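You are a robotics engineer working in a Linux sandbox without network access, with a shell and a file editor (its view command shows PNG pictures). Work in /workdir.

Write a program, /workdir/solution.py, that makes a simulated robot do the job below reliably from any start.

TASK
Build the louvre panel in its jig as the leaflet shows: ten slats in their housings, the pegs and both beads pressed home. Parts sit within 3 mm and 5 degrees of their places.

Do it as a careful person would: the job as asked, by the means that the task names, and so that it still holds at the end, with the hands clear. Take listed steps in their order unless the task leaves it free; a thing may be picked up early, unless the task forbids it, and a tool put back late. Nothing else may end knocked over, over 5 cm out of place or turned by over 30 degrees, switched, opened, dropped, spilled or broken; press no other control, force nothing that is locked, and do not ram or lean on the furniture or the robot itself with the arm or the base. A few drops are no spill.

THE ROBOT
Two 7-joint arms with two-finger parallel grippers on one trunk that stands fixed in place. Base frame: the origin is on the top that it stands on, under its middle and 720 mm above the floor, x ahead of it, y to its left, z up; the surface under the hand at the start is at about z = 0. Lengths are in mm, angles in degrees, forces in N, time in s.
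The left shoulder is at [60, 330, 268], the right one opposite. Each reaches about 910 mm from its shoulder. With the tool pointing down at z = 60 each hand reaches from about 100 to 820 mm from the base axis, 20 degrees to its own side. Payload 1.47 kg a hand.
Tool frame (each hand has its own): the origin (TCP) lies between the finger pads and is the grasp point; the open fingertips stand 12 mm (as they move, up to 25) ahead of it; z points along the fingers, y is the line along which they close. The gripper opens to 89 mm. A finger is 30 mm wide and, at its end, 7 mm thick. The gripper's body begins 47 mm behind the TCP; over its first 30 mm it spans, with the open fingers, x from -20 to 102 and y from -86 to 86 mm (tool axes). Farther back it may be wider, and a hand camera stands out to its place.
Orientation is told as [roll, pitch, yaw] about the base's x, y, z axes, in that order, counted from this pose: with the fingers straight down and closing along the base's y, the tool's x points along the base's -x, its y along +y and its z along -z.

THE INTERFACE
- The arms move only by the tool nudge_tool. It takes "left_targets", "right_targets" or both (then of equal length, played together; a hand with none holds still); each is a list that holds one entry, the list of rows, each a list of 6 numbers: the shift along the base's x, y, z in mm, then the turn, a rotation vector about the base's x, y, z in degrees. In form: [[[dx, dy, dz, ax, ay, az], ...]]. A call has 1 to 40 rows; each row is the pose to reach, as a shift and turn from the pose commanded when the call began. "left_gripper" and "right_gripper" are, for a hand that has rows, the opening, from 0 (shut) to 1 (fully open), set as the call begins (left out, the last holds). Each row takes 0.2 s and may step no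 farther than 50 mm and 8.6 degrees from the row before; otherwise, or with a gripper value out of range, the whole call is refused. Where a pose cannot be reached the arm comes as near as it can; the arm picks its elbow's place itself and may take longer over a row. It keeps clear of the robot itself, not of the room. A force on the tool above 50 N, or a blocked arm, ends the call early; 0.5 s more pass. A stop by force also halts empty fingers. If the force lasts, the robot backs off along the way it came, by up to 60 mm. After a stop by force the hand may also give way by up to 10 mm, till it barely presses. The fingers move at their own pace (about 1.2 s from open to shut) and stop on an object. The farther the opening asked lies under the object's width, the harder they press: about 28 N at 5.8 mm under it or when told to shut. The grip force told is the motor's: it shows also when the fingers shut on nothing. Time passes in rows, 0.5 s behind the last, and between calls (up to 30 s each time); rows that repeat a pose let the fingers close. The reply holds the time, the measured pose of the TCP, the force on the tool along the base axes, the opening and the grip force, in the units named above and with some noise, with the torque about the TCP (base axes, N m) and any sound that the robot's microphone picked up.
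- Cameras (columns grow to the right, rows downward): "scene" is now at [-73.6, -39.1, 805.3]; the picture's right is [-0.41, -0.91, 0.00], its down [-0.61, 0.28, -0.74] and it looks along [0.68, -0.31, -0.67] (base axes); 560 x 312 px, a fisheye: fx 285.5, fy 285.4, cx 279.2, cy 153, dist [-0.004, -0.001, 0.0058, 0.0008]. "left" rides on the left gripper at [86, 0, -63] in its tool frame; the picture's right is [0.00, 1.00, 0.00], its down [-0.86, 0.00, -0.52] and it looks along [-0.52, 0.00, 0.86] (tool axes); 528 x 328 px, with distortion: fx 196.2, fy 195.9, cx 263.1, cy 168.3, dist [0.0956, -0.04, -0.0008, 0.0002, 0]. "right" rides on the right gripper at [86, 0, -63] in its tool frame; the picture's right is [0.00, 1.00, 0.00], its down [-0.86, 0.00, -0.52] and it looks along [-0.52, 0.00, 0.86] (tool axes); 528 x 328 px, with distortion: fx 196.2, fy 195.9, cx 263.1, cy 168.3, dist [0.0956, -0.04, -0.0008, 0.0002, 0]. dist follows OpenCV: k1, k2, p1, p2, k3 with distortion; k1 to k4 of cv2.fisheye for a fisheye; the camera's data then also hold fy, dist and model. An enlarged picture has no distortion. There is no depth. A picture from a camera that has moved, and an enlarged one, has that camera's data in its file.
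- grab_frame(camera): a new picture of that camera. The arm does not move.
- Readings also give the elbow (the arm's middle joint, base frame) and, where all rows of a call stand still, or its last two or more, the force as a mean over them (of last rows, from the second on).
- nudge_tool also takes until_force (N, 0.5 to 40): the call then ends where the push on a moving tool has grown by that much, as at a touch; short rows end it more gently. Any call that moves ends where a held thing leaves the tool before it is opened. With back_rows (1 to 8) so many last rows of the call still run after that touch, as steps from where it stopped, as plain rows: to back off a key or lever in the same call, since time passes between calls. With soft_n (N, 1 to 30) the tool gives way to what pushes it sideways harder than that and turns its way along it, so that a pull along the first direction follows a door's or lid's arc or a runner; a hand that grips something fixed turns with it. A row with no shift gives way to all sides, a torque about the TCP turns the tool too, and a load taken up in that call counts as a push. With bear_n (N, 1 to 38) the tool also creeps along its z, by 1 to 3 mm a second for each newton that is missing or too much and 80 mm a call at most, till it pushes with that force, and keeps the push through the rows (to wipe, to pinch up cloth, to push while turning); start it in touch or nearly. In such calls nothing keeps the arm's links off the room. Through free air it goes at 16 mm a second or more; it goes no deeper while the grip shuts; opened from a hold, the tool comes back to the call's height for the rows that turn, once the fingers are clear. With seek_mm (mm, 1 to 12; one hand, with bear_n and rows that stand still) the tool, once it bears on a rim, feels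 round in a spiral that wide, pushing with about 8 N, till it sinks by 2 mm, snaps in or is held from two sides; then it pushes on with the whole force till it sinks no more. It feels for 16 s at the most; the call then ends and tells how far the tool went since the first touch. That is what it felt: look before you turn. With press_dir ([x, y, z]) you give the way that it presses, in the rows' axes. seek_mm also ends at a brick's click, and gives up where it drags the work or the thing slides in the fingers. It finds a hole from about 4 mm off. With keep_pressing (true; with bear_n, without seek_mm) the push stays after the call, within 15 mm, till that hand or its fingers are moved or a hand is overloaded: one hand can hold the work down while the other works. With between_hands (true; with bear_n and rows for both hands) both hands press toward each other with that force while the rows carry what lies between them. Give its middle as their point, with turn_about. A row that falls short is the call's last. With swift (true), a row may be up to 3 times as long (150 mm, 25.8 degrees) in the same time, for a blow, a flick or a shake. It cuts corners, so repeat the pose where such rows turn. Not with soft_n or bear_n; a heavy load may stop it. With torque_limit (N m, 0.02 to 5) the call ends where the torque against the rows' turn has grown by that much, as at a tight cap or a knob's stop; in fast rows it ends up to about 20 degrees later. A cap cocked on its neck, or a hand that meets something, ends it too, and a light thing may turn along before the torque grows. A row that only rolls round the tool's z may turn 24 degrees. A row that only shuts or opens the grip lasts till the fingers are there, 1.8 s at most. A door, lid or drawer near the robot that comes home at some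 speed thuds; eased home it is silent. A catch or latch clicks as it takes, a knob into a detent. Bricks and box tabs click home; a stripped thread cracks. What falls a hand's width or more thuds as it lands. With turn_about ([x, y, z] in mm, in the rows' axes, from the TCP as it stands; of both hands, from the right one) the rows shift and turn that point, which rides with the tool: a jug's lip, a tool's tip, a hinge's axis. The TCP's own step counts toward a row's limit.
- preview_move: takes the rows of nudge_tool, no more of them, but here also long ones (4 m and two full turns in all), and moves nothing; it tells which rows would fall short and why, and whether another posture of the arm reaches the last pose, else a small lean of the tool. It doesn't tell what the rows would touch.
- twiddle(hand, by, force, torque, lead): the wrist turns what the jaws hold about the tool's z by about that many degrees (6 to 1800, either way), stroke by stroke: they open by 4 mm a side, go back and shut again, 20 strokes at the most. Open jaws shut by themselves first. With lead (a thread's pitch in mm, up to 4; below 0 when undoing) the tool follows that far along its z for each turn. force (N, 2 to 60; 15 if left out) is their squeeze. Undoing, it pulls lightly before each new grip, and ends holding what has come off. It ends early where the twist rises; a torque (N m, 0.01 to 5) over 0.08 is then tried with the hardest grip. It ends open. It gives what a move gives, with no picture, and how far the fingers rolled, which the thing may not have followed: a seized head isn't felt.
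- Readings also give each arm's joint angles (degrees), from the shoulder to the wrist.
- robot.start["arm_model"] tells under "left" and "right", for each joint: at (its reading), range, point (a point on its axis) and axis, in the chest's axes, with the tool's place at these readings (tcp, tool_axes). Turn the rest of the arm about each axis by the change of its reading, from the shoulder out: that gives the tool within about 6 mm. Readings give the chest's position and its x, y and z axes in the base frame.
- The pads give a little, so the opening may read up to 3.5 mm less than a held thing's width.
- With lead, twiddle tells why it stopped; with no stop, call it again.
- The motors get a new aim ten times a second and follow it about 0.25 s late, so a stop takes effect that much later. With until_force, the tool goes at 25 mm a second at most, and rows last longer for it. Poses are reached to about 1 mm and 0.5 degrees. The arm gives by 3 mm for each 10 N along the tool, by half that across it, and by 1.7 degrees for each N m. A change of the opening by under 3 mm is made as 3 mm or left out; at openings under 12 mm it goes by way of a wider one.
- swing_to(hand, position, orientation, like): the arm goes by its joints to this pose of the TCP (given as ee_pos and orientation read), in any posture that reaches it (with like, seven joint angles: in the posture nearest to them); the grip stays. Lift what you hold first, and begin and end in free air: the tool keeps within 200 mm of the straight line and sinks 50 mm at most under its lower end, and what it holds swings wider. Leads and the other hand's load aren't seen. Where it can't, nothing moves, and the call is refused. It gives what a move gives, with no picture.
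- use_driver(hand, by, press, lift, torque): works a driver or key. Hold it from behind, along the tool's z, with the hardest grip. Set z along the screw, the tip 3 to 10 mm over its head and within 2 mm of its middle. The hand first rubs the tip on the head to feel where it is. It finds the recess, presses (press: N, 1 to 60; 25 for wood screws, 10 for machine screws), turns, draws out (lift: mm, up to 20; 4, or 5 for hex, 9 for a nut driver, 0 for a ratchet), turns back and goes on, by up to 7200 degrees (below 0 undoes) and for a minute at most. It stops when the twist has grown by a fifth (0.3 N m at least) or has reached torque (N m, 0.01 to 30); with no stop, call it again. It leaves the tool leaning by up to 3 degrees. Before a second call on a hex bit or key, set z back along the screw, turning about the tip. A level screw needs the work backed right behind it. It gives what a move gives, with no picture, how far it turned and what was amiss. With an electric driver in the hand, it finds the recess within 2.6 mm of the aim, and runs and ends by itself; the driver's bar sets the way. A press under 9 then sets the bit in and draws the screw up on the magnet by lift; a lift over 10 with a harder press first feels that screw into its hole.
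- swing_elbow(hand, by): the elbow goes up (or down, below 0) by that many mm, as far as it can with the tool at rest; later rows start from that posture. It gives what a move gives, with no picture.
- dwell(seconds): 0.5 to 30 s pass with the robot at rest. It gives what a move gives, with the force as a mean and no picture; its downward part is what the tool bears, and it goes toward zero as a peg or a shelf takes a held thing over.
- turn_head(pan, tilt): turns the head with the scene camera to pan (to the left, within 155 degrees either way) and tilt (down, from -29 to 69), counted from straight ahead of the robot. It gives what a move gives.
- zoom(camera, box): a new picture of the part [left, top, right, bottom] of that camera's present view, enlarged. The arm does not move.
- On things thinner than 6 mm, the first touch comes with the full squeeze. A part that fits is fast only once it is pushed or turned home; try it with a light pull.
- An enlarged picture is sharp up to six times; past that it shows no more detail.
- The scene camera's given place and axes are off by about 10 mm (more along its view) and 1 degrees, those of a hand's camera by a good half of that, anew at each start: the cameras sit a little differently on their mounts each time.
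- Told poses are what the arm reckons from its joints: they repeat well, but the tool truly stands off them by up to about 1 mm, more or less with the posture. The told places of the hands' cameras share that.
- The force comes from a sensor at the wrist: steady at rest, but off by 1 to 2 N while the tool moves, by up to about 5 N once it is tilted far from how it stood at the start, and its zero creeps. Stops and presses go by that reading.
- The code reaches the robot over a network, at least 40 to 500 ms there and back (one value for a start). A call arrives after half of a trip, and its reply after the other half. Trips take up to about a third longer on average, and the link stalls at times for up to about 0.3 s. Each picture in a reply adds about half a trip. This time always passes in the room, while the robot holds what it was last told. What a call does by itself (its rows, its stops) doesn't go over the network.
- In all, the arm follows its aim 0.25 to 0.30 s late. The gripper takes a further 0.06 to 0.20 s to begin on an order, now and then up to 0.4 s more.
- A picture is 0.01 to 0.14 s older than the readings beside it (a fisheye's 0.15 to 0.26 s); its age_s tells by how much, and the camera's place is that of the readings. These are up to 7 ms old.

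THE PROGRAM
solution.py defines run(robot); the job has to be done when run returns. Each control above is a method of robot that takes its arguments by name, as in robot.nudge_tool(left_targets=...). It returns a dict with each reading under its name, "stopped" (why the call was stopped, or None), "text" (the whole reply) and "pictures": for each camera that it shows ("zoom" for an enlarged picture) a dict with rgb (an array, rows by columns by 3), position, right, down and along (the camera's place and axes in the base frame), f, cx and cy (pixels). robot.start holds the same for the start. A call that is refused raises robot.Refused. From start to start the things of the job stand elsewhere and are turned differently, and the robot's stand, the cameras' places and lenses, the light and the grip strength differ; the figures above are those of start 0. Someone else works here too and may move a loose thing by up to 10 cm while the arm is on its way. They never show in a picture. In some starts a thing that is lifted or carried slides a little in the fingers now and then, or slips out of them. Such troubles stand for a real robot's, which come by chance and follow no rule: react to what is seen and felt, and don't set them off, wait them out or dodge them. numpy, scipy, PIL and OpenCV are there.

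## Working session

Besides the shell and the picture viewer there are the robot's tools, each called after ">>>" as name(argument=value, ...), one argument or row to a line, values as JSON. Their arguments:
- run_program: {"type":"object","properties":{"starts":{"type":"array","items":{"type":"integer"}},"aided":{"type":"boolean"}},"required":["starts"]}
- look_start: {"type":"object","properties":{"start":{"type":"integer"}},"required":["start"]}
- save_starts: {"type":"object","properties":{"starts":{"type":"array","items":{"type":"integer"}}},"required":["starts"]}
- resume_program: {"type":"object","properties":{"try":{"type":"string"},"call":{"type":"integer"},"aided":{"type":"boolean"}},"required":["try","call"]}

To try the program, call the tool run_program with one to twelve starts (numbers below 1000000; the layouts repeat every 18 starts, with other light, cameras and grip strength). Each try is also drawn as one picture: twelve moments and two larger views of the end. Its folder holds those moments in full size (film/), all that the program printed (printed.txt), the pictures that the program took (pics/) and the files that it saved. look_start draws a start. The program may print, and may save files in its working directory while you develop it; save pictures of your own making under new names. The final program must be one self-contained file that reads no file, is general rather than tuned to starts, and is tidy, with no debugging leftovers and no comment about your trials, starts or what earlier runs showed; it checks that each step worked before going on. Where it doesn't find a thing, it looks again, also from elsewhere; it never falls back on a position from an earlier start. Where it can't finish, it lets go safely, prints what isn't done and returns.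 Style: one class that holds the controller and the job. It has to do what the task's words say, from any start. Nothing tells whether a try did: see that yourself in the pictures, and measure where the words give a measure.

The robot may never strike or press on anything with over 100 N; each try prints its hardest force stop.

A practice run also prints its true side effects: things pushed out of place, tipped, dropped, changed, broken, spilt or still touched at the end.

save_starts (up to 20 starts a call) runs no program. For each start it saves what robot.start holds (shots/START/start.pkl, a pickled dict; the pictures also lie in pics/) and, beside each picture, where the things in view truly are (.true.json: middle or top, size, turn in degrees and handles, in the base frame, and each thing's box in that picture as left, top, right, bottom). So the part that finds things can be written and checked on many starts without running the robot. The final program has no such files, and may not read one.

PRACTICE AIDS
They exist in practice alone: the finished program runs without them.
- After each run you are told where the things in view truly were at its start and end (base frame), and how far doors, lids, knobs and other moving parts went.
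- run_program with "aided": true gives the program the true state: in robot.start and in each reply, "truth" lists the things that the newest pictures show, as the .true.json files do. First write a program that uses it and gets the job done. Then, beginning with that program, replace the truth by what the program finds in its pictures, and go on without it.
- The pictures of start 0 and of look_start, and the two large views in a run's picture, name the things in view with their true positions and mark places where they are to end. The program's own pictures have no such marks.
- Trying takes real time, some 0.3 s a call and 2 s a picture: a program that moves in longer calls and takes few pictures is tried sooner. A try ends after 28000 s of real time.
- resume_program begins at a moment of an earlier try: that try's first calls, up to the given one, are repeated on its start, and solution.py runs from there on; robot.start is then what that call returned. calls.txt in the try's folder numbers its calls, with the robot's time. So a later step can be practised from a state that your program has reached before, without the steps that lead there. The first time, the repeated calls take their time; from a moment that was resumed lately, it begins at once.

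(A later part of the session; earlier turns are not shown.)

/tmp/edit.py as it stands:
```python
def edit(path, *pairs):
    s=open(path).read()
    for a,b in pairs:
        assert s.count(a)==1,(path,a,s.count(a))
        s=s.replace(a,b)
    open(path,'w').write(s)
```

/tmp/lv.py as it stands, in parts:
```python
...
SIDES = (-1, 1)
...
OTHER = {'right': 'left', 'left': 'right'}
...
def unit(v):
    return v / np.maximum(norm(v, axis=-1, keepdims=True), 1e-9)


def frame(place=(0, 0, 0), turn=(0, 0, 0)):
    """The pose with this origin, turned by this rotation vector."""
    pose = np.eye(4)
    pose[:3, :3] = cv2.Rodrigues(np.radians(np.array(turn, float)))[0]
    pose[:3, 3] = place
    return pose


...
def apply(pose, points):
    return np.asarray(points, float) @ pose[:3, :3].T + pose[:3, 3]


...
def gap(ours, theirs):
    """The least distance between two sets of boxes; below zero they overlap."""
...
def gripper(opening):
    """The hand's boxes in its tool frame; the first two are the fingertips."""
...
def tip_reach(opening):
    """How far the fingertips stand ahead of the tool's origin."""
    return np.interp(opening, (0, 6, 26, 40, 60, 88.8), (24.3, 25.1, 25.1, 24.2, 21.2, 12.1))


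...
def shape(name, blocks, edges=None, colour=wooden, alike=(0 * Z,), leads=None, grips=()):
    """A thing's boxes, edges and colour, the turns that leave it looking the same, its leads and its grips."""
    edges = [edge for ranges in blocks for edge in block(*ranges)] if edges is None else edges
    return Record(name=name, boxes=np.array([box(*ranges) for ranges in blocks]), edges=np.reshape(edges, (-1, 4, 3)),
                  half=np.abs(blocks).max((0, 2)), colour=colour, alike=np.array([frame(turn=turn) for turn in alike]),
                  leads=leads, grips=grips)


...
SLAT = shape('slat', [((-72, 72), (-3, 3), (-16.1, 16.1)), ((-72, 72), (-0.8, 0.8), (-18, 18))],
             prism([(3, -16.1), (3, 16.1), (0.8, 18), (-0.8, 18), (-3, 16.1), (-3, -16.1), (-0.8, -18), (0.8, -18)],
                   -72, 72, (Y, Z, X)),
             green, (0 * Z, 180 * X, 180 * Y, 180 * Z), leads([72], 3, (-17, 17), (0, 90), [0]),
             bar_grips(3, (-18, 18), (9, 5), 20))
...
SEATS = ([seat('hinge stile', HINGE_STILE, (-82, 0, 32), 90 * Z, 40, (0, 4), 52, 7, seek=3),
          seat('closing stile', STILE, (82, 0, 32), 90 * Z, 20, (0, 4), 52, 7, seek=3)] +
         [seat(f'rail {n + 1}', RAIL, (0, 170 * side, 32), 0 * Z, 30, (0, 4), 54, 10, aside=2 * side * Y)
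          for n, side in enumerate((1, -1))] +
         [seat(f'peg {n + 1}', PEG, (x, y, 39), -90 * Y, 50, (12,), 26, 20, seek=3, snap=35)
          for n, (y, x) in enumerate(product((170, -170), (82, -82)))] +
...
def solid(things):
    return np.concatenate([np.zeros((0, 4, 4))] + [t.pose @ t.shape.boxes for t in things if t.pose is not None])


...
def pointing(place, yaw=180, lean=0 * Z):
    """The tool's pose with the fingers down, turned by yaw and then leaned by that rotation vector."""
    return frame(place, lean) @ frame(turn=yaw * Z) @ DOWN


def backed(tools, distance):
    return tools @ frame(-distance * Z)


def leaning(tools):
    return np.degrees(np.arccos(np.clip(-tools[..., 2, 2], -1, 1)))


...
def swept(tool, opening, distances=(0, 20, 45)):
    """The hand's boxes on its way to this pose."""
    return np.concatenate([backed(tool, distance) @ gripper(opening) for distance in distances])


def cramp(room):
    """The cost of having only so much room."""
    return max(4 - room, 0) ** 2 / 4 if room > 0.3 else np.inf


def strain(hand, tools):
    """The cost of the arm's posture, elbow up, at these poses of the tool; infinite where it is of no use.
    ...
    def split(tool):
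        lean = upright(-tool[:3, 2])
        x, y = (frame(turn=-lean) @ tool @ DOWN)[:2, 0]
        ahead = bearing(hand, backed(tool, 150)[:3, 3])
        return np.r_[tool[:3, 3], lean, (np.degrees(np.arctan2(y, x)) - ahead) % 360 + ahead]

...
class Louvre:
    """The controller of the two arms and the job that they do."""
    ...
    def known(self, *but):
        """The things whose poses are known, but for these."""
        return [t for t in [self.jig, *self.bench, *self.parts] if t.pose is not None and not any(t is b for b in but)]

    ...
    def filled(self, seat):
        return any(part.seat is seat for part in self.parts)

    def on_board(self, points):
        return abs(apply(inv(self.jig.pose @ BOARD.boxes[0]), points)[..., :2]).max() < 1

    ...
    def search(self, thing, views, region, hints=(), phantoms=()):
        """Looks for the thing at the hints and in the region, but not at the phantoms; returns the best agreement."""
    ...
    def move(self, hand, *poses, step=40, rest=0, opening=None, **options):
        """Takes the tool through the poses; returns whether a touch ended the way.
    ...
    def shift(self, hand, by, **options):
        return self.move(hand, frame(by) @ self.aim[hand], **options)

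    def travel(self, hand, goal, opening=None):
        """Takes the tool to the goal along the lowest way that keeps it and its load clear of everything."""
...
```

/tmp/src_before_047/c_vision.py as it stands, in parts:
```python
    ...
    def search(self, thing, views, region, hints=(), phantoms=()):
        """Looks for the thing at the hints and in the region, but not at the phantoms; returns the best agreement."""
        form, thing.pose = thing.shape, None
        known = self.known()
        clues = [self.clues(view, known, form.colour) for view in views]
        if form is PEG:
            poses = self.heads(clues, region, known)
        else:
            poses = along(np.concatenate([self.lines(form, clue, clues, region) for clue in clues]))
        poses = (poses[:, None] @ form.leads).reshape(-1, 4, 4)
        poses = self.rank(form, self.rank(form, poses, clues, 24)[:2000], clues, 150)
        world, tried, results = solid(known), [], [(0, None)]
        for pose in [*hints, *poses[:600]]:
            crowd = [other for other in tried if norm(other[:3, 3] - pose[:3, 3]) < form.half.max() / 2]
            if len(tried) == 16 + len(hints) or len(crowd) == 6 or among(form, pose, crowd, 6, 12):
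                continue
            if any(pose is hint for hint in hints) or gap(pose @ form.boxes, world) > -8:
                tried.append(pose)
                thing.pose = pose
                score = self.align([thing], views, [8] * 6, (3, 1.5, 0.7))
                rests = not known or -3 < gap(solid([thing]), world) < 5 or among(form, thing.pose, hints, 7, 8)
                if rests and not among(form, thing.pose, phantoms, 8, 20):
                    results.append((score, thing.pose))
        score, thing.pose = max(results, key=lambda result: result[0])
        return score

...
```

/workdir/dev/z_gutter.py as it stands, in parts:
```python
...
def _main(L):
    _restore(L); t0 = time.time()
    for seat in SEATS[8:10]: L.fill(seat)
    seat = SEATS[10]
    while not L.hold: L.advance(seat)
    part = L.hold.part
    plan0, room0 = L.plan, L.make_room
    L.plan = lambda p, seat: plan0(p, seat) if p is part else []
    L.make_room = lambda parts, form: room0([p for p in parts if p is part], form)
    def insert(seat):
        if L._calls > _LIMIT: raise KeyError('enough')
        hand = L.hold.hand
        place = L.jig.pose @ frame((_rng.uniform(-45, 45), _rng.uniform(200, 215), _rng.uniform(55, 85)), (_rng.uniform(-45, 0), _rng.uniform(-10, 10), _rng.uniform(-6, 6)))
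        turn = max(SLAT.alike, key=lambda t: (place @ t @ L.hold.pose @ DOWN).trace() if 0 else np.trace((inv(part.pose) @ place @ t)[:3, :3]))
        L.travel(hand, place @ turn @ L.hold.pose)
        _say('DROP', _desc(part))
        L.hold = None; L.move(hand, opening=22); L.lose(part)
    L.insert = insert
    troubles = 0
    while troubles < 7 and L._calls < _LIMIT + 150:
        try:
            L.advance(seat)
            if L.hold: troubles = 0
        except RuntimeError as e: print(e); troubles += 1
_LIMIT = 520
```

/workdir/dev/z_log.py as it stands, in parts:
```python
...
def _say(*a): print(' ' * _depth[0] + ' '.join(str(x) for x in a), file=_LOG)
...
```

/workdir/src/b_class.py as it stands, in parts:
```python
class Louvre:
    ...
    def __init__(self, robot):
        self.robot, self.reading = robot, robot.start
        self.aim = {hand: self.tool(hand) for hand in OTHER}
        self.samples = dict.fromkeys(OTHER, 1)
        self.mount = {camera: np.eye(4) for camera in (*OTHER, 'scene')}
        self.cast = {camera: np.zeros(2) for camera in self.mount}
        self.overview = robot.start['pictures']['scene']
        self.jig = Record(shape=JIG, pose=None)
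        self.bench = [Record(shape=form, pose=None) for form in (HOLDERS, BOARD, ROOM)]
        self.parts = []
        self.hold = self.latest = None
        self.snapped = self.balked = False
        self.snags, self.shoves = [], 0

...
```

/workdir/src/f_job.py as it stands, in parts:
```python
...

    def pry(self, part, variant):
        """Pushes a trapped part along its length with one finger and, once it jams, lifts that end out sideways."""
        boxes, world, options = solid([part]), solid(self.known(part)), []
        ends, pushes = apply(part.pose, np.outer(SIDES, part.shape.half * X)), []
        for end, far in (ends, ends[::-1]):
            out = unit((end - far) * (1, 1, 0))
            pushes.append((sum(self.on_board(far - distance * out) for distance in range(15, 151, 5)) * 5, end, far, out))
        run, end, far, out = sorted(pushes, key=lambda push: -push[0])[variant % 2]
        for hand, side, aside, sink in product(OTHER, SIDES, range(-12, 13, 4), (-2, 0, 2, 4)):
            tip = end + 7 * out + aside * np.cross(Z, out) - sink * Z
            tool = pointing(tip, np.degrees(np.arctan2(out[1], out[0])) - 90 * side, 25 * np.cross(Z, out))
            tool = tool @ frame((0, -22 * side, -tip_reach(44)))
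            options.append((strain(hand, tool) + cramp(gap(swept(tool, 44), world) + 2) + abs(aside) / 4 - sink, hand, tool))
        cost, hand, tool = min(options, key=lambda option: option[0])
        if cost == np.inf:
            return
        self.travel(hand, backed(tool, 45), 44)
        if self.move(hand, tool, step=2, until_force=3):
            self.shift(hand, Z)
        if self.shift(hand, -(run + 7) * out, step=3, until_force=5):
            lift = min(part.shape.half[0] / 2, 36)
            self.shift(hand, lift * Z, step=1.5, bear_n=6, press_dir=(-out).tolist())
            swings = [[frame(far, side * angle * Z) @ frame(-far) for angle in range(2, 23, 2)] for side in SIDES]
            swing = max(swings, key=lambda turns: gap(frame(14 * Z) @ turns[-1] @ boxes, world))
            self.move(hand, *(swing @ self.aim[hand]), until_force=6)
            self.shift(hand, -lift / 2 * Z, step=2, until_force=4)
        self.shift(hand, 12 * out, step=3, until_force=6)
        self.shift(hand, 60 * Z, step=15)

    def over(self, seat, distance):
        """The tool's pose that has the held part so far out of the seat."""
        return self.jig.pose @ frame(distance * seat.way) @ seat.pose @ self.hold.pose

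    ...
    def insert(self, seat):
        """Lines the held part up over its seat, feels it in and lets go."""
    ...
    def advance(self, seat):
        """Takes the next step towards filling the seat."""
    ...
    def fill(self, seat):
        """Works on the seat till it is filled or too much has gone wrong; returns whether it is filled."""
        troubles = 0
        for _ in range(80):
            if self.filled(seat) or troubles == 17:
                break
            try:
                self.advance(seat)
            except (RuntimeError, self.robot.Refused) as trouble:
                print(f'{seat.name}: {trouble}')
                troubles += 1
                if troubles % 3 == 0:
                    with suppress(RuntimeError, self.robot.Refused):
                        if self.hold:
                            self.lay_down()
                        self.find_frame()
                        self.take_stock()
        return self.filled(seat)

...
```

View /workdir/runs/042_start58/film.png

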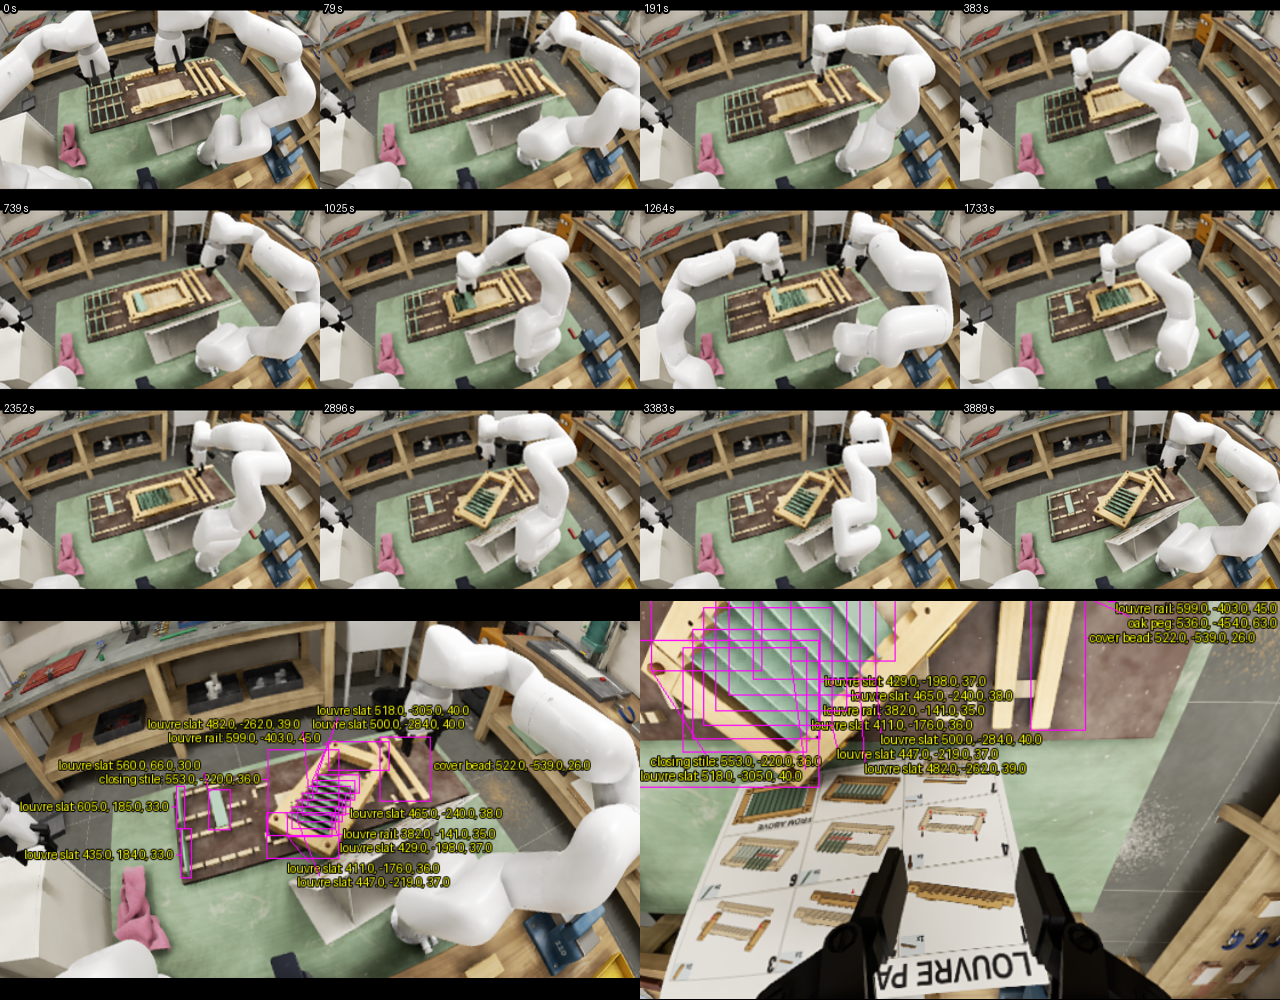

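```bash
cd /workdir; python3 - <<'EOF'
from PIL import Image
import glob
ims=[]
for r in ('030_start23','030_start35','033_start41'):
    fs=sorted(glob.glob('/workdir/runs/%s/film/*'%r)); print(r,[f.split('/')[-1] for f in fs][:14])
    for i in (0,3,len(fs)-3):
        ims.append(Image.open(fs[i]).convert('RGB').resize((520,290)))
S=Image.new('RGB',(1560,870))
for i,im in enumerate(ims): S.paste(im,(i%3*520,i//3*290))
S.save('/workdir/pics/v1.png')
EOF
for r in runs/03[1-9]*_start* runs/04[45]*; do k=${r##*start}; echo -n "$((k%18)):$(basename $r) "; done
```

```text
030_start23 ['00_0s.png', '01_54s.png', '02_100s.png', '03_161s.png', '04_264s.png', '05_431s.png', '06_603s.png', '07_833s.png', '08_1025s.png', '09_1266s.png', '10_1480s.png', '11_1746s.png']
030_start35 ['00_0s.png', '01_53s.png', '02_108s.png', '03_179s.png', '04_281s.png', '05_439s.png', '06_720s.png', '07_896s.png', '08_1108s.png', '09_1374s.png', '10_1693s.png', '11_2027s.png']
033_start41 ['00_0s.png', '01_56s.png', '02_152s.png', '03_242s.png', '04_486s.png', '05_759s.png', '06_1044s.png', '07_1291s.png', '08_1766s.png', '09_2180s.png', '10_2828s.png', '11_2994s.png']
2:031_start20 3:031_start21 6:031_start24 7:031_start25 8:031_start26 9:031_start27 13:031_start31 14:031_start32 3:032_start21 1:033_start37 4:033_start40 5:033_start41 6:033_start42 10:033_start46 14:033_start50 4:034_start40 14:035_start50 14:036_start50 10:037_start46 0:038_start54 1:038_start55 2:038_start56 3:038_start57 4:039_start58 5:039_start59 6:039_start60 10:039_start64 14:039_start68 10:044_start10 12:044_start12 14:044_start14 10:044_start82 7:045_start61 8:045_start62 9:045_start63 11:045_start65 12:045_start66 10:045_start82 
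```

View /workdir/pics/v1.png

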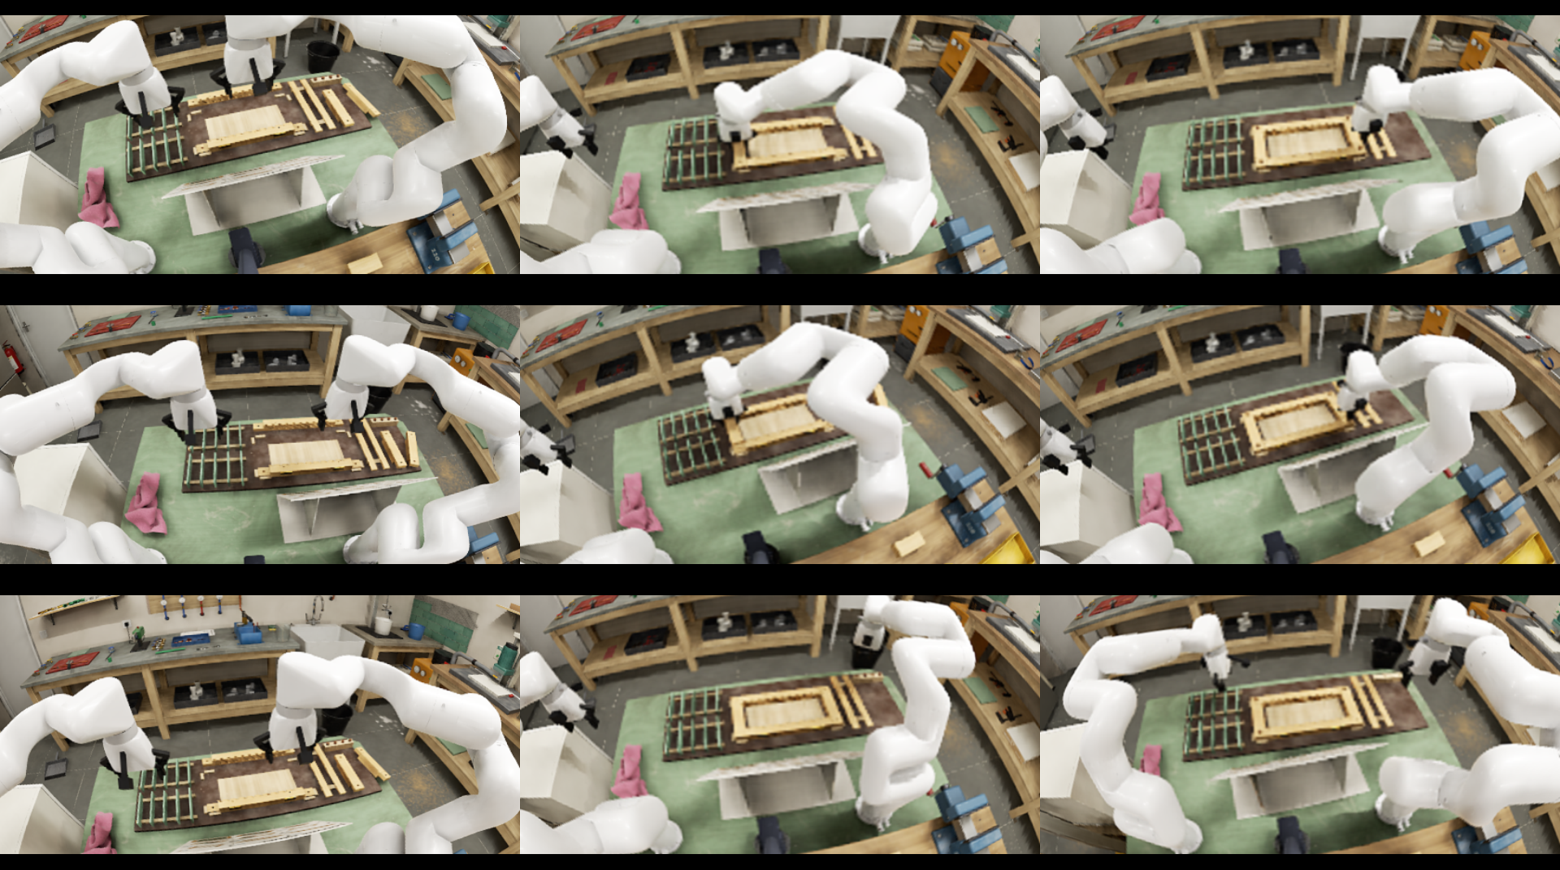

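```bash
cd /workdir; python3 - <<'EOF'
s=open('src/f_job.py').read()
a=s.index('    def pry('); b=s.index('    def over(')
s=s[:a]+'''    def pry(self, part, variant):
        """Pushes a trapped bar along its length with shut fingers and, where it jams, lifts that end out sideways."""
        ends, world, pushes, options = self.ends(part), solid(self.known(part)), [], []
        for end, far in (ends, ends[::-1]):
            way = unit((far - end) * (1, 1, 0))
            pushes.append((5 * sum(self.on_board(far + distance * way) for distance in range(15, 151, 5)), end, way))
        run, end, way = sorted(pushes, key=lambda push: -push[0])[variant % 2]
        ahead, across = np.degrees(np.arctan2(way[1], way[0])), np.cross(Z, way)
        for hand, yaw, lean, aside, sink in product(OTHER, range(0, 360, 90), (-15, 0, 15), range(-12, 13, 4), (-4, -1, 2)):
            tool = backed(pointing(end - 20 * way + aside * across - sink * Z, ahead + yaw, lean * across), tip_reach(0))
            boxes = np.concatenate([swept(tool, 0), frame(40 * way) @ tool @ gripper(0)])
            options.append((strain(hand, tool) + cramp(gap(boxes, world) + 2) + abs(aside) / 4 - sink, hand, tool))
        cost, hand, tool = min(options, key=lambda option: option[0])
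        if cost == np.inf:
            return
        self.travel(hand, backed(tool, 45), 0)
        if self.move(hand, tool, step=2, until_force=3):
            self.shift(hand, Z)
        if self.shift(hand, (run + 10) * way, step=3, until_force=5):
            self.shift(hand, 36 * Z, step=1.5, bear_n=6, press_dir=way.tolist())
            pushed = frame((self.tool(hand) - tool)[:3, 3] * (1, 1, 0)) @ part.pose
            far = pushed[:3, 3] + part.shape.half[0] * way
            swings = [[frame(far, side * angle * Z) @ frame(-far) for angle in range(2, 23, 2)] for side in SIDES]
            swing = max(swings, key=lambda turns: gap(frame(14 * Z) @ turns[-1] @ pushed @ part.shape.boxes, world))
            self.move(hand, *(swing @ self.aim[hand]), until_force=6)
            self.shift(hand, -18 * Z, step=2, until_force=4)
        self.shift(hand, -12 * way, step=3, until_force=6)
        self.shift(hand, 60 * Z, step=15)

'''+s[b:]
s=s.replace("self.ends(part), solid","apply(part.pose, np.outer(SIDES, part.shape.half * X)), solid")
s=s.replace("        ends, world, pushes, options = apply(part.pose, np.outer(SIDES, part.shape.half * X)), solid(self.known(part)), [], []\n","        ends, world = apply(part.pose, np.outer(SIDES, part.shape.half * X)), solid(self.known(part))\n        pushes, options = [], []\n")
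open('src/f_job.py','w').write(s)
s=open('dev/z_gutter.py').read()
s=s.replace("        L.travel(hand, place @ turn @ L.hold.pose)\n","""        turn = min(SLAT.alike, key=lambda t: strain(hand, place @ t @ L.hold.pose) + leaning(place @ t @ L.hold.pose) / 5)
        if strain(hand, place @ turn @ L.hold.pose) > 12: place = place @ frame(turn=20 * X * 0); _say('STRAIN', strain(hand, place @ turn @ L.hold.pose))
        if strain(hand, place @ turn @ L.hold.pose) > 25: return _insert_real(L, seat)
        L.travel(hand, place @ turn @ L.hold.pose)
""")
s=s.replace("    seat = SEATS[10]\n    while not L.hold: L.advance(seat)\n    part = L.hold.part\n","""    part = None
    def _insert_real(L, seat):
        nonlocal part
        Louvre.insert(L, seat); part = None
""")
s=s.replace("plan0(p, seat) if p is part else []","plan0(p, seat) if p is part or part is None else []")
s=s.replace("        hand = L.hold.hand\n","        nonlocal part\n        hand, part = L.hold.hand, L.hold.part\n")
s=s.replace("            L.advance(seat)\n            if L.hold","            L.advance(next(x for x in SEATS if not L.filled(x)))\n            if L.hold")
s=s.replace("_rng.uniform(-45, 45)","_rng.uniform(-55, 25)").replace("_LIMIT = 520","_LIMIT = 480")
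open('dev/z_gutter.py','w').write(s)
EOF
cat > dev/brief.py <<'EOF'
import sys,re
on=len(sys.argv)<3
for l in open('/workdir/runs/%s/log.txt'%sys.argv[1]):
    on=on or sys.argv[2] in l
    if not on: continue
    if re.search(r'DROP|> (pry|drag|pick|lay_down|hand_over|fill|take_stock)|!!|leant|STRAIN|END|Error',l): print(re.sub(r'\s+',' ',re.sub(r'(grip|PINCH) \[.*?\]',r'\1',l.strip()))[:150])
EOF
./build.sh dev/z_log.py dev/z_state.py dev/z_gutter.py
```

```text
1704 solution.py
```

>>> resume_program(
  try="046_start65",
  call=241,
  aided=true,
)

```text
start 65: the program ran to its end; ended at 1578 s after 510 calls; force stops 0; side effects: shutter slat1 is still touched; picture: runs/048_start65/film.png
truly, at the start (base frame, mm): closing stile middle [660.0, -127.0, 32.0], turned 90.0 degrees; louvre rail middle [454.0, -614.0, 23.0], turned -85.0 degrees; louvre rail middle [467.0, -480.0, 32.0], turned 90.0 degrees; louvre slat middle [607.0, 118.0, 33.0], turned 90.0 degrees; louvre slat middle [607.0, 165.0, 33.0], turned 90.0 degrees; louvre slat middle [607.0, 212.0, 33.0], turned 90.0 degrees; louvre slat middle [607.0, 259.0, 33.0], turned 90.0 degrees; louvre slat middle [607.0, 306.0, 33.0], turned 90.0 degrees; louvre slat middle [437.0, 118.0, 33.0], turned 90.0 degrees; louvre slat middle [437.0, 165.0, 33.0], turned 90.0 degrees; louvre slat middle [437.0, 212.0, 33.0], turned 90.0 degrees; louvre slat middle [437.0, 259.0, 33.0], turned 90.0 degrees; louvre slat middle [437.0, 306.0, 33.0], turned 90.0 degrees; cover bead middle [522.0, -417.0, 26.0], turned -180.0 degrees; oak peg middle [637.0, -567.0, 39.0], turned 90.0 degrees; oak peg middle [637.0, -531.0, 39.0], turned 90.0 degrees
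truly, at the end (base frame, mm): closing stile middle [579.0, -128.0, 32.0], turned 90.0 degrees; louvre rail middle [497.0, -297.0, 32.0], turned -90.0 degrees; louvre rail middle [497.0, 42.0, 32.0], turned 90.0 degrees; louvre slat middle [496.0, -59.0, 32.0], turned 90.0 degrees; louvre slat middle [548.0, -5.0, 121.0], turned 109.0 degrees; louvre slat middle [607.0, 212.0, 33.0], turned 90.0 degrees; louvre slat middle [607.0, 306.0, 33.0], turned 90.0 degrees; louvre slat middle [496.0, -3.0, 32.0], turned 90.0 degrees; louvre slat middle [497.0, -31.0, 32.0], turned 90.0 degrees; louvre slat middle [437.0, 212.0, 33.0], turned 90.0 degrees; louvre slat middle [437.0, 259.0, 33.0], turned 90.0 degrees; louvre slat middle [437.0, 306.0, 33.0], turned 90.0 degrees; cover bead middle [522.0, -417.0, 26.0], turned 180.0 degrees; oak peg middle [415.0, -297.0, 39.0], turned 125.0 degrees; oak peg middle [579.0, -298.0, 39.0], turned 123.0 degrees; cover bead middle [522.0, -363.0, 26.0], turned 180.0 degrees
no slat can be taken
no slat can be taken
no slat can be taken
no slat can be taken
the fingers missed the slat
no slat can be taken
no slat can be taken
no slat can be taken
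the fingers missed the slat
ast):
  File "solution.py", line 1657, in run
    try: _main(L)
         ~~~~~^^^
  File "solution.py", line 1701, in _main
    L.advance(next(x for x in SEATS if not L.filled(x)))
    ~~~~~~~~~^^^^^^^^^^^^^^^^^^^^^^^^^^^^^^^^^^^^^^^^^^^
  File "solution.py", line 1471, in advance
    return self.hand_over(holds[1]) if len(holds) > 1 else self.insert(seat)
                                                           ~~~~~~~~~~~^^^^^^
  File "solution.py", line 1686, in insert
    if L._calls > _LIMIT: raise KeyError('enough')
                          ^^^^^^^^^^^^^^^^^^^^^^^^
KeyError: 'enough'
```

```bash
cd /workdir; python3 dev/brief.py 048_start65; grep -A7 '> pry' runs/048_start65/log.txt | grep '\. #' | sed 's/T \[.*J \[[^]]*\]//; s/; the comm.*//' | cut -c1-120
```

```text
> fill slat 1 t=424
> pick left grip w6 o24 of slat@[437.4 117.1 34.3 0. 0.1 -0.1] t=424
> fill slat 2 t=456
> pick left grip w6 o24 of slat@[437.5 163.9 34.3 0.2 0.2 -0.1] t=456
> pick left grip w6 o24 of slat@[606.9 117.1 33.2 -0. 0.2 0. ] t=489
DROP slat@[511.5 78.5 81.4 -24.1 -5.9 -5.6]
> pry slat@[ 513.9 90.5 26.1 1.4 -93.6 -152.5] 0 t=532
> pick left PINCH w32 o50 of slat@[612. 91.5 25.9 118.4 0.5 -0.2] t=581
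> lay_down t=597
> pick left grip w6 o24 of slat@[654.7 21.1 33.2 -5.7 5.6 -89.5] t=638
DROP slat@[ 471. 86. 64.2 -9.1 -1.9 -179.1]
> pick left grip w6 o24 of slat@[474.7 86.1 32.8 -0.1 0. 1. ] t=685
DROP slat@[490.5 82. 81.1 -44.6 -4.7 -3.8]
> pry slat@[491.9 82.8 23.8 73.1 0.1 -0.6] 0 t=730
> pick left grip w36 o54 of slat@[607.8 89.4 31.2 70.5 0.1 10.8] t=780
> hand_over right grip w6 o20 of slat@[608.4 89.6 81.5 70.4 0.1 10.6] t=796
STRAIN 32.069887389110725
> pick left grip w6 o24 of slat@[606.9 164.1 33.1 0.1 0.3 0.2] t=843
DROP slat@[515.9 82.1 66.9 -23.7 -1.9 1.6]
> pry slat@[515.7 82. 25.1 64.1 1.7 2.2] 0 t=896
> pick right grip w36 o54 of slat@[578.1 98.6 28.5 89.7 -0.2 -13.1] t=954
> hand_over left grip w6 o20 of slat@[576.6 98.5 78.5 89.6 -0.7 -13.4] t=979
DROP slat@[514.3 81.2 69.2 148.9 -4.5 -12.2]
> pick left grip w6 o24 of slat@[508.8 79.5 39.4 -8.2 0.8 173.5] t=1037
DROP slat@[ 488.2 76.7 66.4 5.2 -61.8 -163.9]
> pry slat@[482.9 88.4 25.1 114.6 -7.7 -5.2] 0 t=1082
> pick right grip w36 o54 of slat@[503.9 115.4 30.5 87.3 -25.1 -25.5] t=1137
!! pick the fingers missed the slat
> pick right grip w36 o54 of slat@[497.1 106.5 30.6 24.4 113.9 114.2] t=1201
> hand_over left grip w6 o20 of slat@[495.9 106.1 79.1 24.8 113.7 113.7] t=1230
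DROP slat@[ 511.4 75.4 74. 1.2 -64.2 -163.7]
> pry slat@[ 514.8 73.5 32.4 -0.6 34.9 -173.9] 0 t=1294
> drag slat@[517.5 80.9 24. 70.8 1.8 2.4] 0 t=1344
> pry slat@[517.7 80.9 24.2 70.9 1.9 2.4] 1 t=1387
> pick right grip w36 o54 of slat@[494.5 109.3 30.8 89.6 20.8 20.3] t=1442
!! pick the fingers missed the slat
> pick right grip w36 o54 of slat@[ 494.4 115.7 30.9 26.7 -111. -113.2] t=1517
> hand_over left grip w6 o20 of slat@[ 493.4 115.7 80.2 26. -111.6 -114. ] t=1550
if L._calls > _LIMIT: raise KeyError('enough')
KeyError: 'enough'
END t=1578 calls 509 cpu 134
 . #66 l  [439.9, 89.1, 90.8] F [0.8, -0.7, -0.6]   
 . #67 l {'until_force': 3} [428.0, 88.8, 47.3] F [1.0, -0.7, -0.6]   
 . #68 l {'until_force': 5} [528.9, 91.2, 47.8] F [0.8, -0.7, -0.6]   
 . #69 l {'until_force': 6} [516.2, 90.3, 47.4] F [0.8, -0.6, -0.6]   
 . #152 l  [417.7, 83.5, 88.9] F [0.6, -0.5, -0.7]   
 . #153 l {'until_force': 3} [406.4, 84.0, 45.4] F [0.7, -0.8, -0.6]   
 . #154 l {'until_force': 5} [526.0, 82.7, 45.4] F [0.7, -0.6, -0.7]   
 . #155 l {'until_force': 6} [514.1, 82.6, 46.2] F [0.6, -0.8, -0.5]   
 . #231 l  [440.5, 86.7, 90.5] F [0.3, -0.3, -0.7]   
 . #232 l {'until_force': 3} [429.9, 85.9, 46.7] F [0.4, -0.4, -0.5]   
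 . #233 l {'until_force': 5} [497.3, 88.8, 47.1] F [-0.9, -0.5, -0.2]  row 26 (left hand): TOUCH
 . #234 l {'bear_n': 6} [502.3, 88.1, 82.0] F [-5.0, -0.9, 0.6]   
 . #235 l {'until_force': 6} [503.9, 125.0, 81.3] F [0.6, -0.5, -0.6]  row 8 (left hand): TOUCH
 . #236 l {'until_force': 4} [503.8, 124.6, 63.7] F [0.6, -0.5, -0.4]   
 . #237 l {'until_force': 6} [491.5, 123.9, 62.9] F [0.6, -0.2, -0.6]   
 . #310 l  [391.3, 101.0, 95.4] F [0.8, -0.4, -0.2]   
 . #311 l {'until_force': 3} [391.8, 100.9, 51.8] F [0.5, -0.2, 0.2]  row 23 (left hand): TOUCH
 . #313 l {'until_force': 5} [406.0, 99.0, 52.2] F [0.4, -0.1, -0.5]  row 8 (left hand): TOUCH
 . #314 l {'bear_n': 6} [411.8, 97.8, 87.9] F [-4.8, 0.8, 1.0]   
 . #315 l {'until_force': 6} [433.6, 157.6, 87.9] F [-1.9, 1.2, 0.3]   
 . #316 l {'until_force': 4} [432.1, 159.4, 78.1] F [-0.8, 0.7, -0.1]  row 7 (left hand): TOUCH
 . #317 l {'until_force': 6} [420.7, 160.1, 78.8] F [0.6, -0.4, -0.2]   
 . #400 l  [422.4, 73.5, 100.1] F [0.3, -0.6, 0.2]   
 . #401 l {'until_force': 3} [423.0, 73.1, 65.6] F [0.1, -0.2, 0.7]  row 19 (left hand): TOUCH
 . #403 l {'until_force': 5} [523.4, 77.9, 67.0] F [0.1, -0.2, 0.3]   
 . #404 l {'until_force': 6} [511.1, 77.3, 66.4] F [0.2, -0.1, 0.2]   
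 . #436 l  [609.6, 89.9, 90.8] F [0.3, -0.2, 0.1]   
 . #437 l {'until_force': 3} [608.9, 90.0, 46.2] F [0.2, -0.3, 0.3]   
 . #438 l {'until_force': 5} [589.8, 88.6, 47.2] F [1.2, -0.6, 0.0]  row 9 (left hand): TOUCH
 . #439 l {'bear_n': 6} [585.1, 89.7, 84.4] F [5.0, 0.2, 1.2]   
 . #440 l {'until_force': 6} [567.1, 150.4, 82.8] F [2.8, 1.4, 0.7]   
 . #441 l {'until_force': 4} [569.9, 150.6, 69.2] F [1.0, 0.5, 0.0]  row 10 (left hand): TOUCH
 . #442 l {'until_force': 6} [581.5, 151.3, 68.8] F [0.2, -0.2, 0.1]   
```

```bash
cd /workdir; python3 - <<'EOF'
import sys; sys.path.insert(0,'dev')
from edit import edit
s=open('src/f_job.py').read()
s=s.replace("except (RuntimeError, self.robot.Refused) as trouble","except self.troubles as trouble").replace("suppress(RuntimeError, self.robot.Refused)","suppress(*self.troubles)")
s=s.replace("        troubles = 0\n","        setbacks = 0\n").replace("or troubles == 17","or setbacks == 17").replace("troubles += 1","setbacks += 1").replace("if troubles % 3","if setbacks % 3")
open('src/f_job.py','w').write(s)
edit('src/b_class.py',("        self.robot, self.reading = robot, robot.start\n","        self.robot, self.reading = robot, robot.start\n        self.troubles = RuntimeError, ValueError, robot.Refused\n"))
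edit('src/c_vision.py',("        form, thing.pose = thing.shape, None\n        known = self.known()\n","        form, thing.pose = thing.shape, None\n        if not views:\n            return 0\n        known = self.known()\n"))
EOF
./build.sh; awk 'length>120 {print FILENAME": "FNR": "length}' src/*.py | wc -l; awk 'length>120 {print FILENAME":"FNR":"$0}' src/*.py; python3 -m pyflakes solution.py; python3 - <<'EOF'
import ast,re
s=open('/workdir/solution.py').read(); t=ast.parse(s)
names=[n.name for n in ast.walk(t) if isinstance(n,ast.FunctionDef)]+[x.id for n in t.body if isinstance(n,ast.Assign) for tg in n.targets for x in ast.walk(tg) if isinstance(x,ast.Name)]
print('used once:',[n for n in names if len(re.findall(r'\b'+n+r'\b',s))<2])
EOF
```

```text
1577 solution.py
39
src/a_geometry.py:93:    body = [((-24, 24), (-52, 52), (-100, -47)), ((-38, 38), (-50, 50), (-250, -85)), ((-57, -30), (-18, 18), (-125, -72)),
src/a_geometry.py:114:        grips.append(grip(spot, yaw, depth, np.ptp(corners[:, 1]), stage ** 2 + abs(pitch) / 5 + 3 * (depth < depths[0])))
src/a_geometry.py:156:    return [[np.add(middle, (radius * x, radius * y, 0)), (-y * radius * 0.8, x * radius * 0.8, 0), face, face] for x, y in ring(1, 8)]
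src/a_geometry.py:180:            edges.append([points[i], np.cross(X, outs[1]) * radius[i] * 2 * np.pi / count, faces[1][i - 1], faces[1][i]])
src/a_geometry.py:229:    blocks = [((-length, length), (-width, width), (0, -17 * lap)), ((-shoulder, shoulder), (-width, width), (0, 17 * lap))]
src/a_geometry.py:230:    return shape(name, blocks, edges, wooden, alike, leads((length, shoulder), width, (-17, 17), yaws=(0, 180)[len(alike) - 1:]),
src/a_geometry.py:254:        blocks += [((100.6 * i, 112.6 * i), (150 * j, 190 * j), (15, 26.3)), ((66 * i, 100 * i), (190.6 * j, 202.6 * j), (15, 26.3))]
src/a_geometry.py:277:            turned([(-21, 0), (-21, 2.4), (-18.8, 3.8), (9, 3.8), (9, 4.9), (10.5, 6.3), (19.4, 6.3), (21, 5.1), (21, 0)]),
src/a_geometry.py:300:    return Record(name=name, shape=form, pose=frame(place, turn), hover=hover, shorts=shorts, opening=opening, play=play,
src/a_geometry.py:379:    return np.array([frame((x, 0, z), pitch * Y) for x, z, pitch in product(*(np.arange(a, b + 1, step) for a, b, step in ranges))])
src/a_geometry.py:439:    bend, roll = (np.degrees(np.arccos((a * b).sum(-1).clip(-1, 1))) for a, b in ((forearm, z), (out, tools[..., :3, 0])))
src/a_geometry.py:441:    return np.where((pitch < 57) & (bend > 15) & (bend < 150) & (roll < 155) & (span > 200) & (out[..., 2] < 0.8), cost, np.inf)
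src/c_vision.py:85:            rise += side * sample(view.image, spots[:, None] + slope[:, None] * (steps * spread + side * half)[..., None])
src/c_vision.py:89:        quality = np.where((mid >= left) & (mid > right), mid ** 2 / (mid ** 2 + (12 + 16 * reach) ** 2) * np.exp(-offset ** 2 / 2), 0)
src/c_vision.py:132:                    quality = self.match(view, apply(thing.pose, edges[:, 0]), edges[:, 1] @ thing.pose[:3, :3].T, reach)[2]
src/c_vision.py:147:            view.segments = np.concatenate([np.zeros((0, 1, 4))] + [f for f in found if f is not None]).reshape(-1, 2, 2)
src/c_vision.py:155:        beside = [starts + ways * [[0.2], [0.5], [0.8]] + 2.5 * side * unit(ways)[..., ::-1] * [1, -1] for side in SIDES]
src/c_vision.py:167:        near = np.exp(-np.array([cv2.distanceTransform(layer, cv2.DIST_L2, 3).clip(0, 20) for layer in blank]) ** 2 / 12)
src/c_vision.py:179:        """Lines in space that could be long edges of the shape: one view's edges, lifted to where the others see them."""
src/c_vision.py:190:            scores[able] += 9 * (value.mean(1).clip(0, 0.6) - 0.6) if other is clue else ((value - 0.4) * inside).mean(1)
src/d_motion.py:126:            tool = backed(pointing(point - back * out, bearing(hand, point) + 180 + yaw, lean * np.cross(-Z, out)), height + rise)
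src/e_plan.py:14:                snags = sum(norm((tool - snag)[:3, 3]) < 25 and abs(tool[:3, 1] @ snag[:3, 1]) > 0.9 for snag in self.snags)
src/e_plan.py:17:                    tight, opening = min((cramp(min(shut, gap(swept(tool, g.width + spare), world))) + extra, g.width + spare)
src/e_plan.py:32:                boxes = np.concatenate([frame(short * way) @ tools[i] @ gripper(width) for width in (hold.width, seat.opening)])
src/e_plan.py:65:            best = min([best] + [(cost + to_seat(holds[-1]), holds) for cost, holds in chains], key=lambda chain: chain[0])
src/f_job.py:59:        places = apply(self.jig.pose, [(-20, 380, 0), (40, 250, 0), (-20, 40, 0), (40, -130, 0), (-20, -300, 0), (40, -430, 0)])
src/f_job.py:112:                self.track_down(part, [view for yaw in (-80, 0, 80) for view in self.look_at(nearer(point), point, height, yaw)])
src/f_job.py:186:        """Takes a lying part, unless the close views show that it needs another plan; after a miss it reaches deeper."""
src/f_job.py:196:                self.refit(part, views, (0.2, 3, 0.2, 0.3, 0.1, 2), self.slid(part), along(apply(part.pose, [[0 * X, X]]))[0])
src/f_job.py:226:        boxes = np.concatenate([part.shape.boxes, swept(giver.pose, giver.width, [0]), swept(taker.pose, taker.opening, (0, 100))])
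src/f_job.py:282:        walls = np.array([wall for wall in solid(self.known(part)) if extent(wall[None])[1, 2] > extent(boxes)[0, 2] + 14])
src/f_job.py:302:        for hand, yaw, lean, aside, sink in product(OTHER, range(0, 360, 90), (-15, 0, 15), range(-12, 13, 4), (-4, -1, 2)):
src/f_job.py:303:            tool = backed(pointing(end - 20 * way + aside * across - sink * Z, ahead + yaw, lean * across), tip_reach(0))
src/f_job.py:337:        aside = np.cross(apply(part.pose, ends * np.sign(part.pose[:3, 0] @ home[:3, 0])) - apply(home, ends), self.way_out(seat))
src/f_job.py:338:        return self.height(part, seat) < seat.play and norm(aside, axis=1).max() < 4 and same(part.shape, part.pose, home, 50, 15)
src/f_job.py:353:            elif part.shape is PEG and height < seat.play and norm((self.over(seat, height) - self.tool(hand))[:3, 3]) > 2:
src/f_job.py:461:        way_in = np.concatenate([self.jig.pose @ frame(out * seat.way) @ seat.pose @ seat.shape.boxes for out in (0, 25, 50)])
src/f_job.py:474:        neighbours = [other for other in self.loose() if other.shape is not form and gap(solid([other]), solid(parts)) < 20]
src/f_job.py:513:        for part, seat in [(part, seat) for part in self.parts for seat in seats if part.seat is seat and not seat.snap]:
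used once: ['__init__']
python3.13: No module named pyflakes
```

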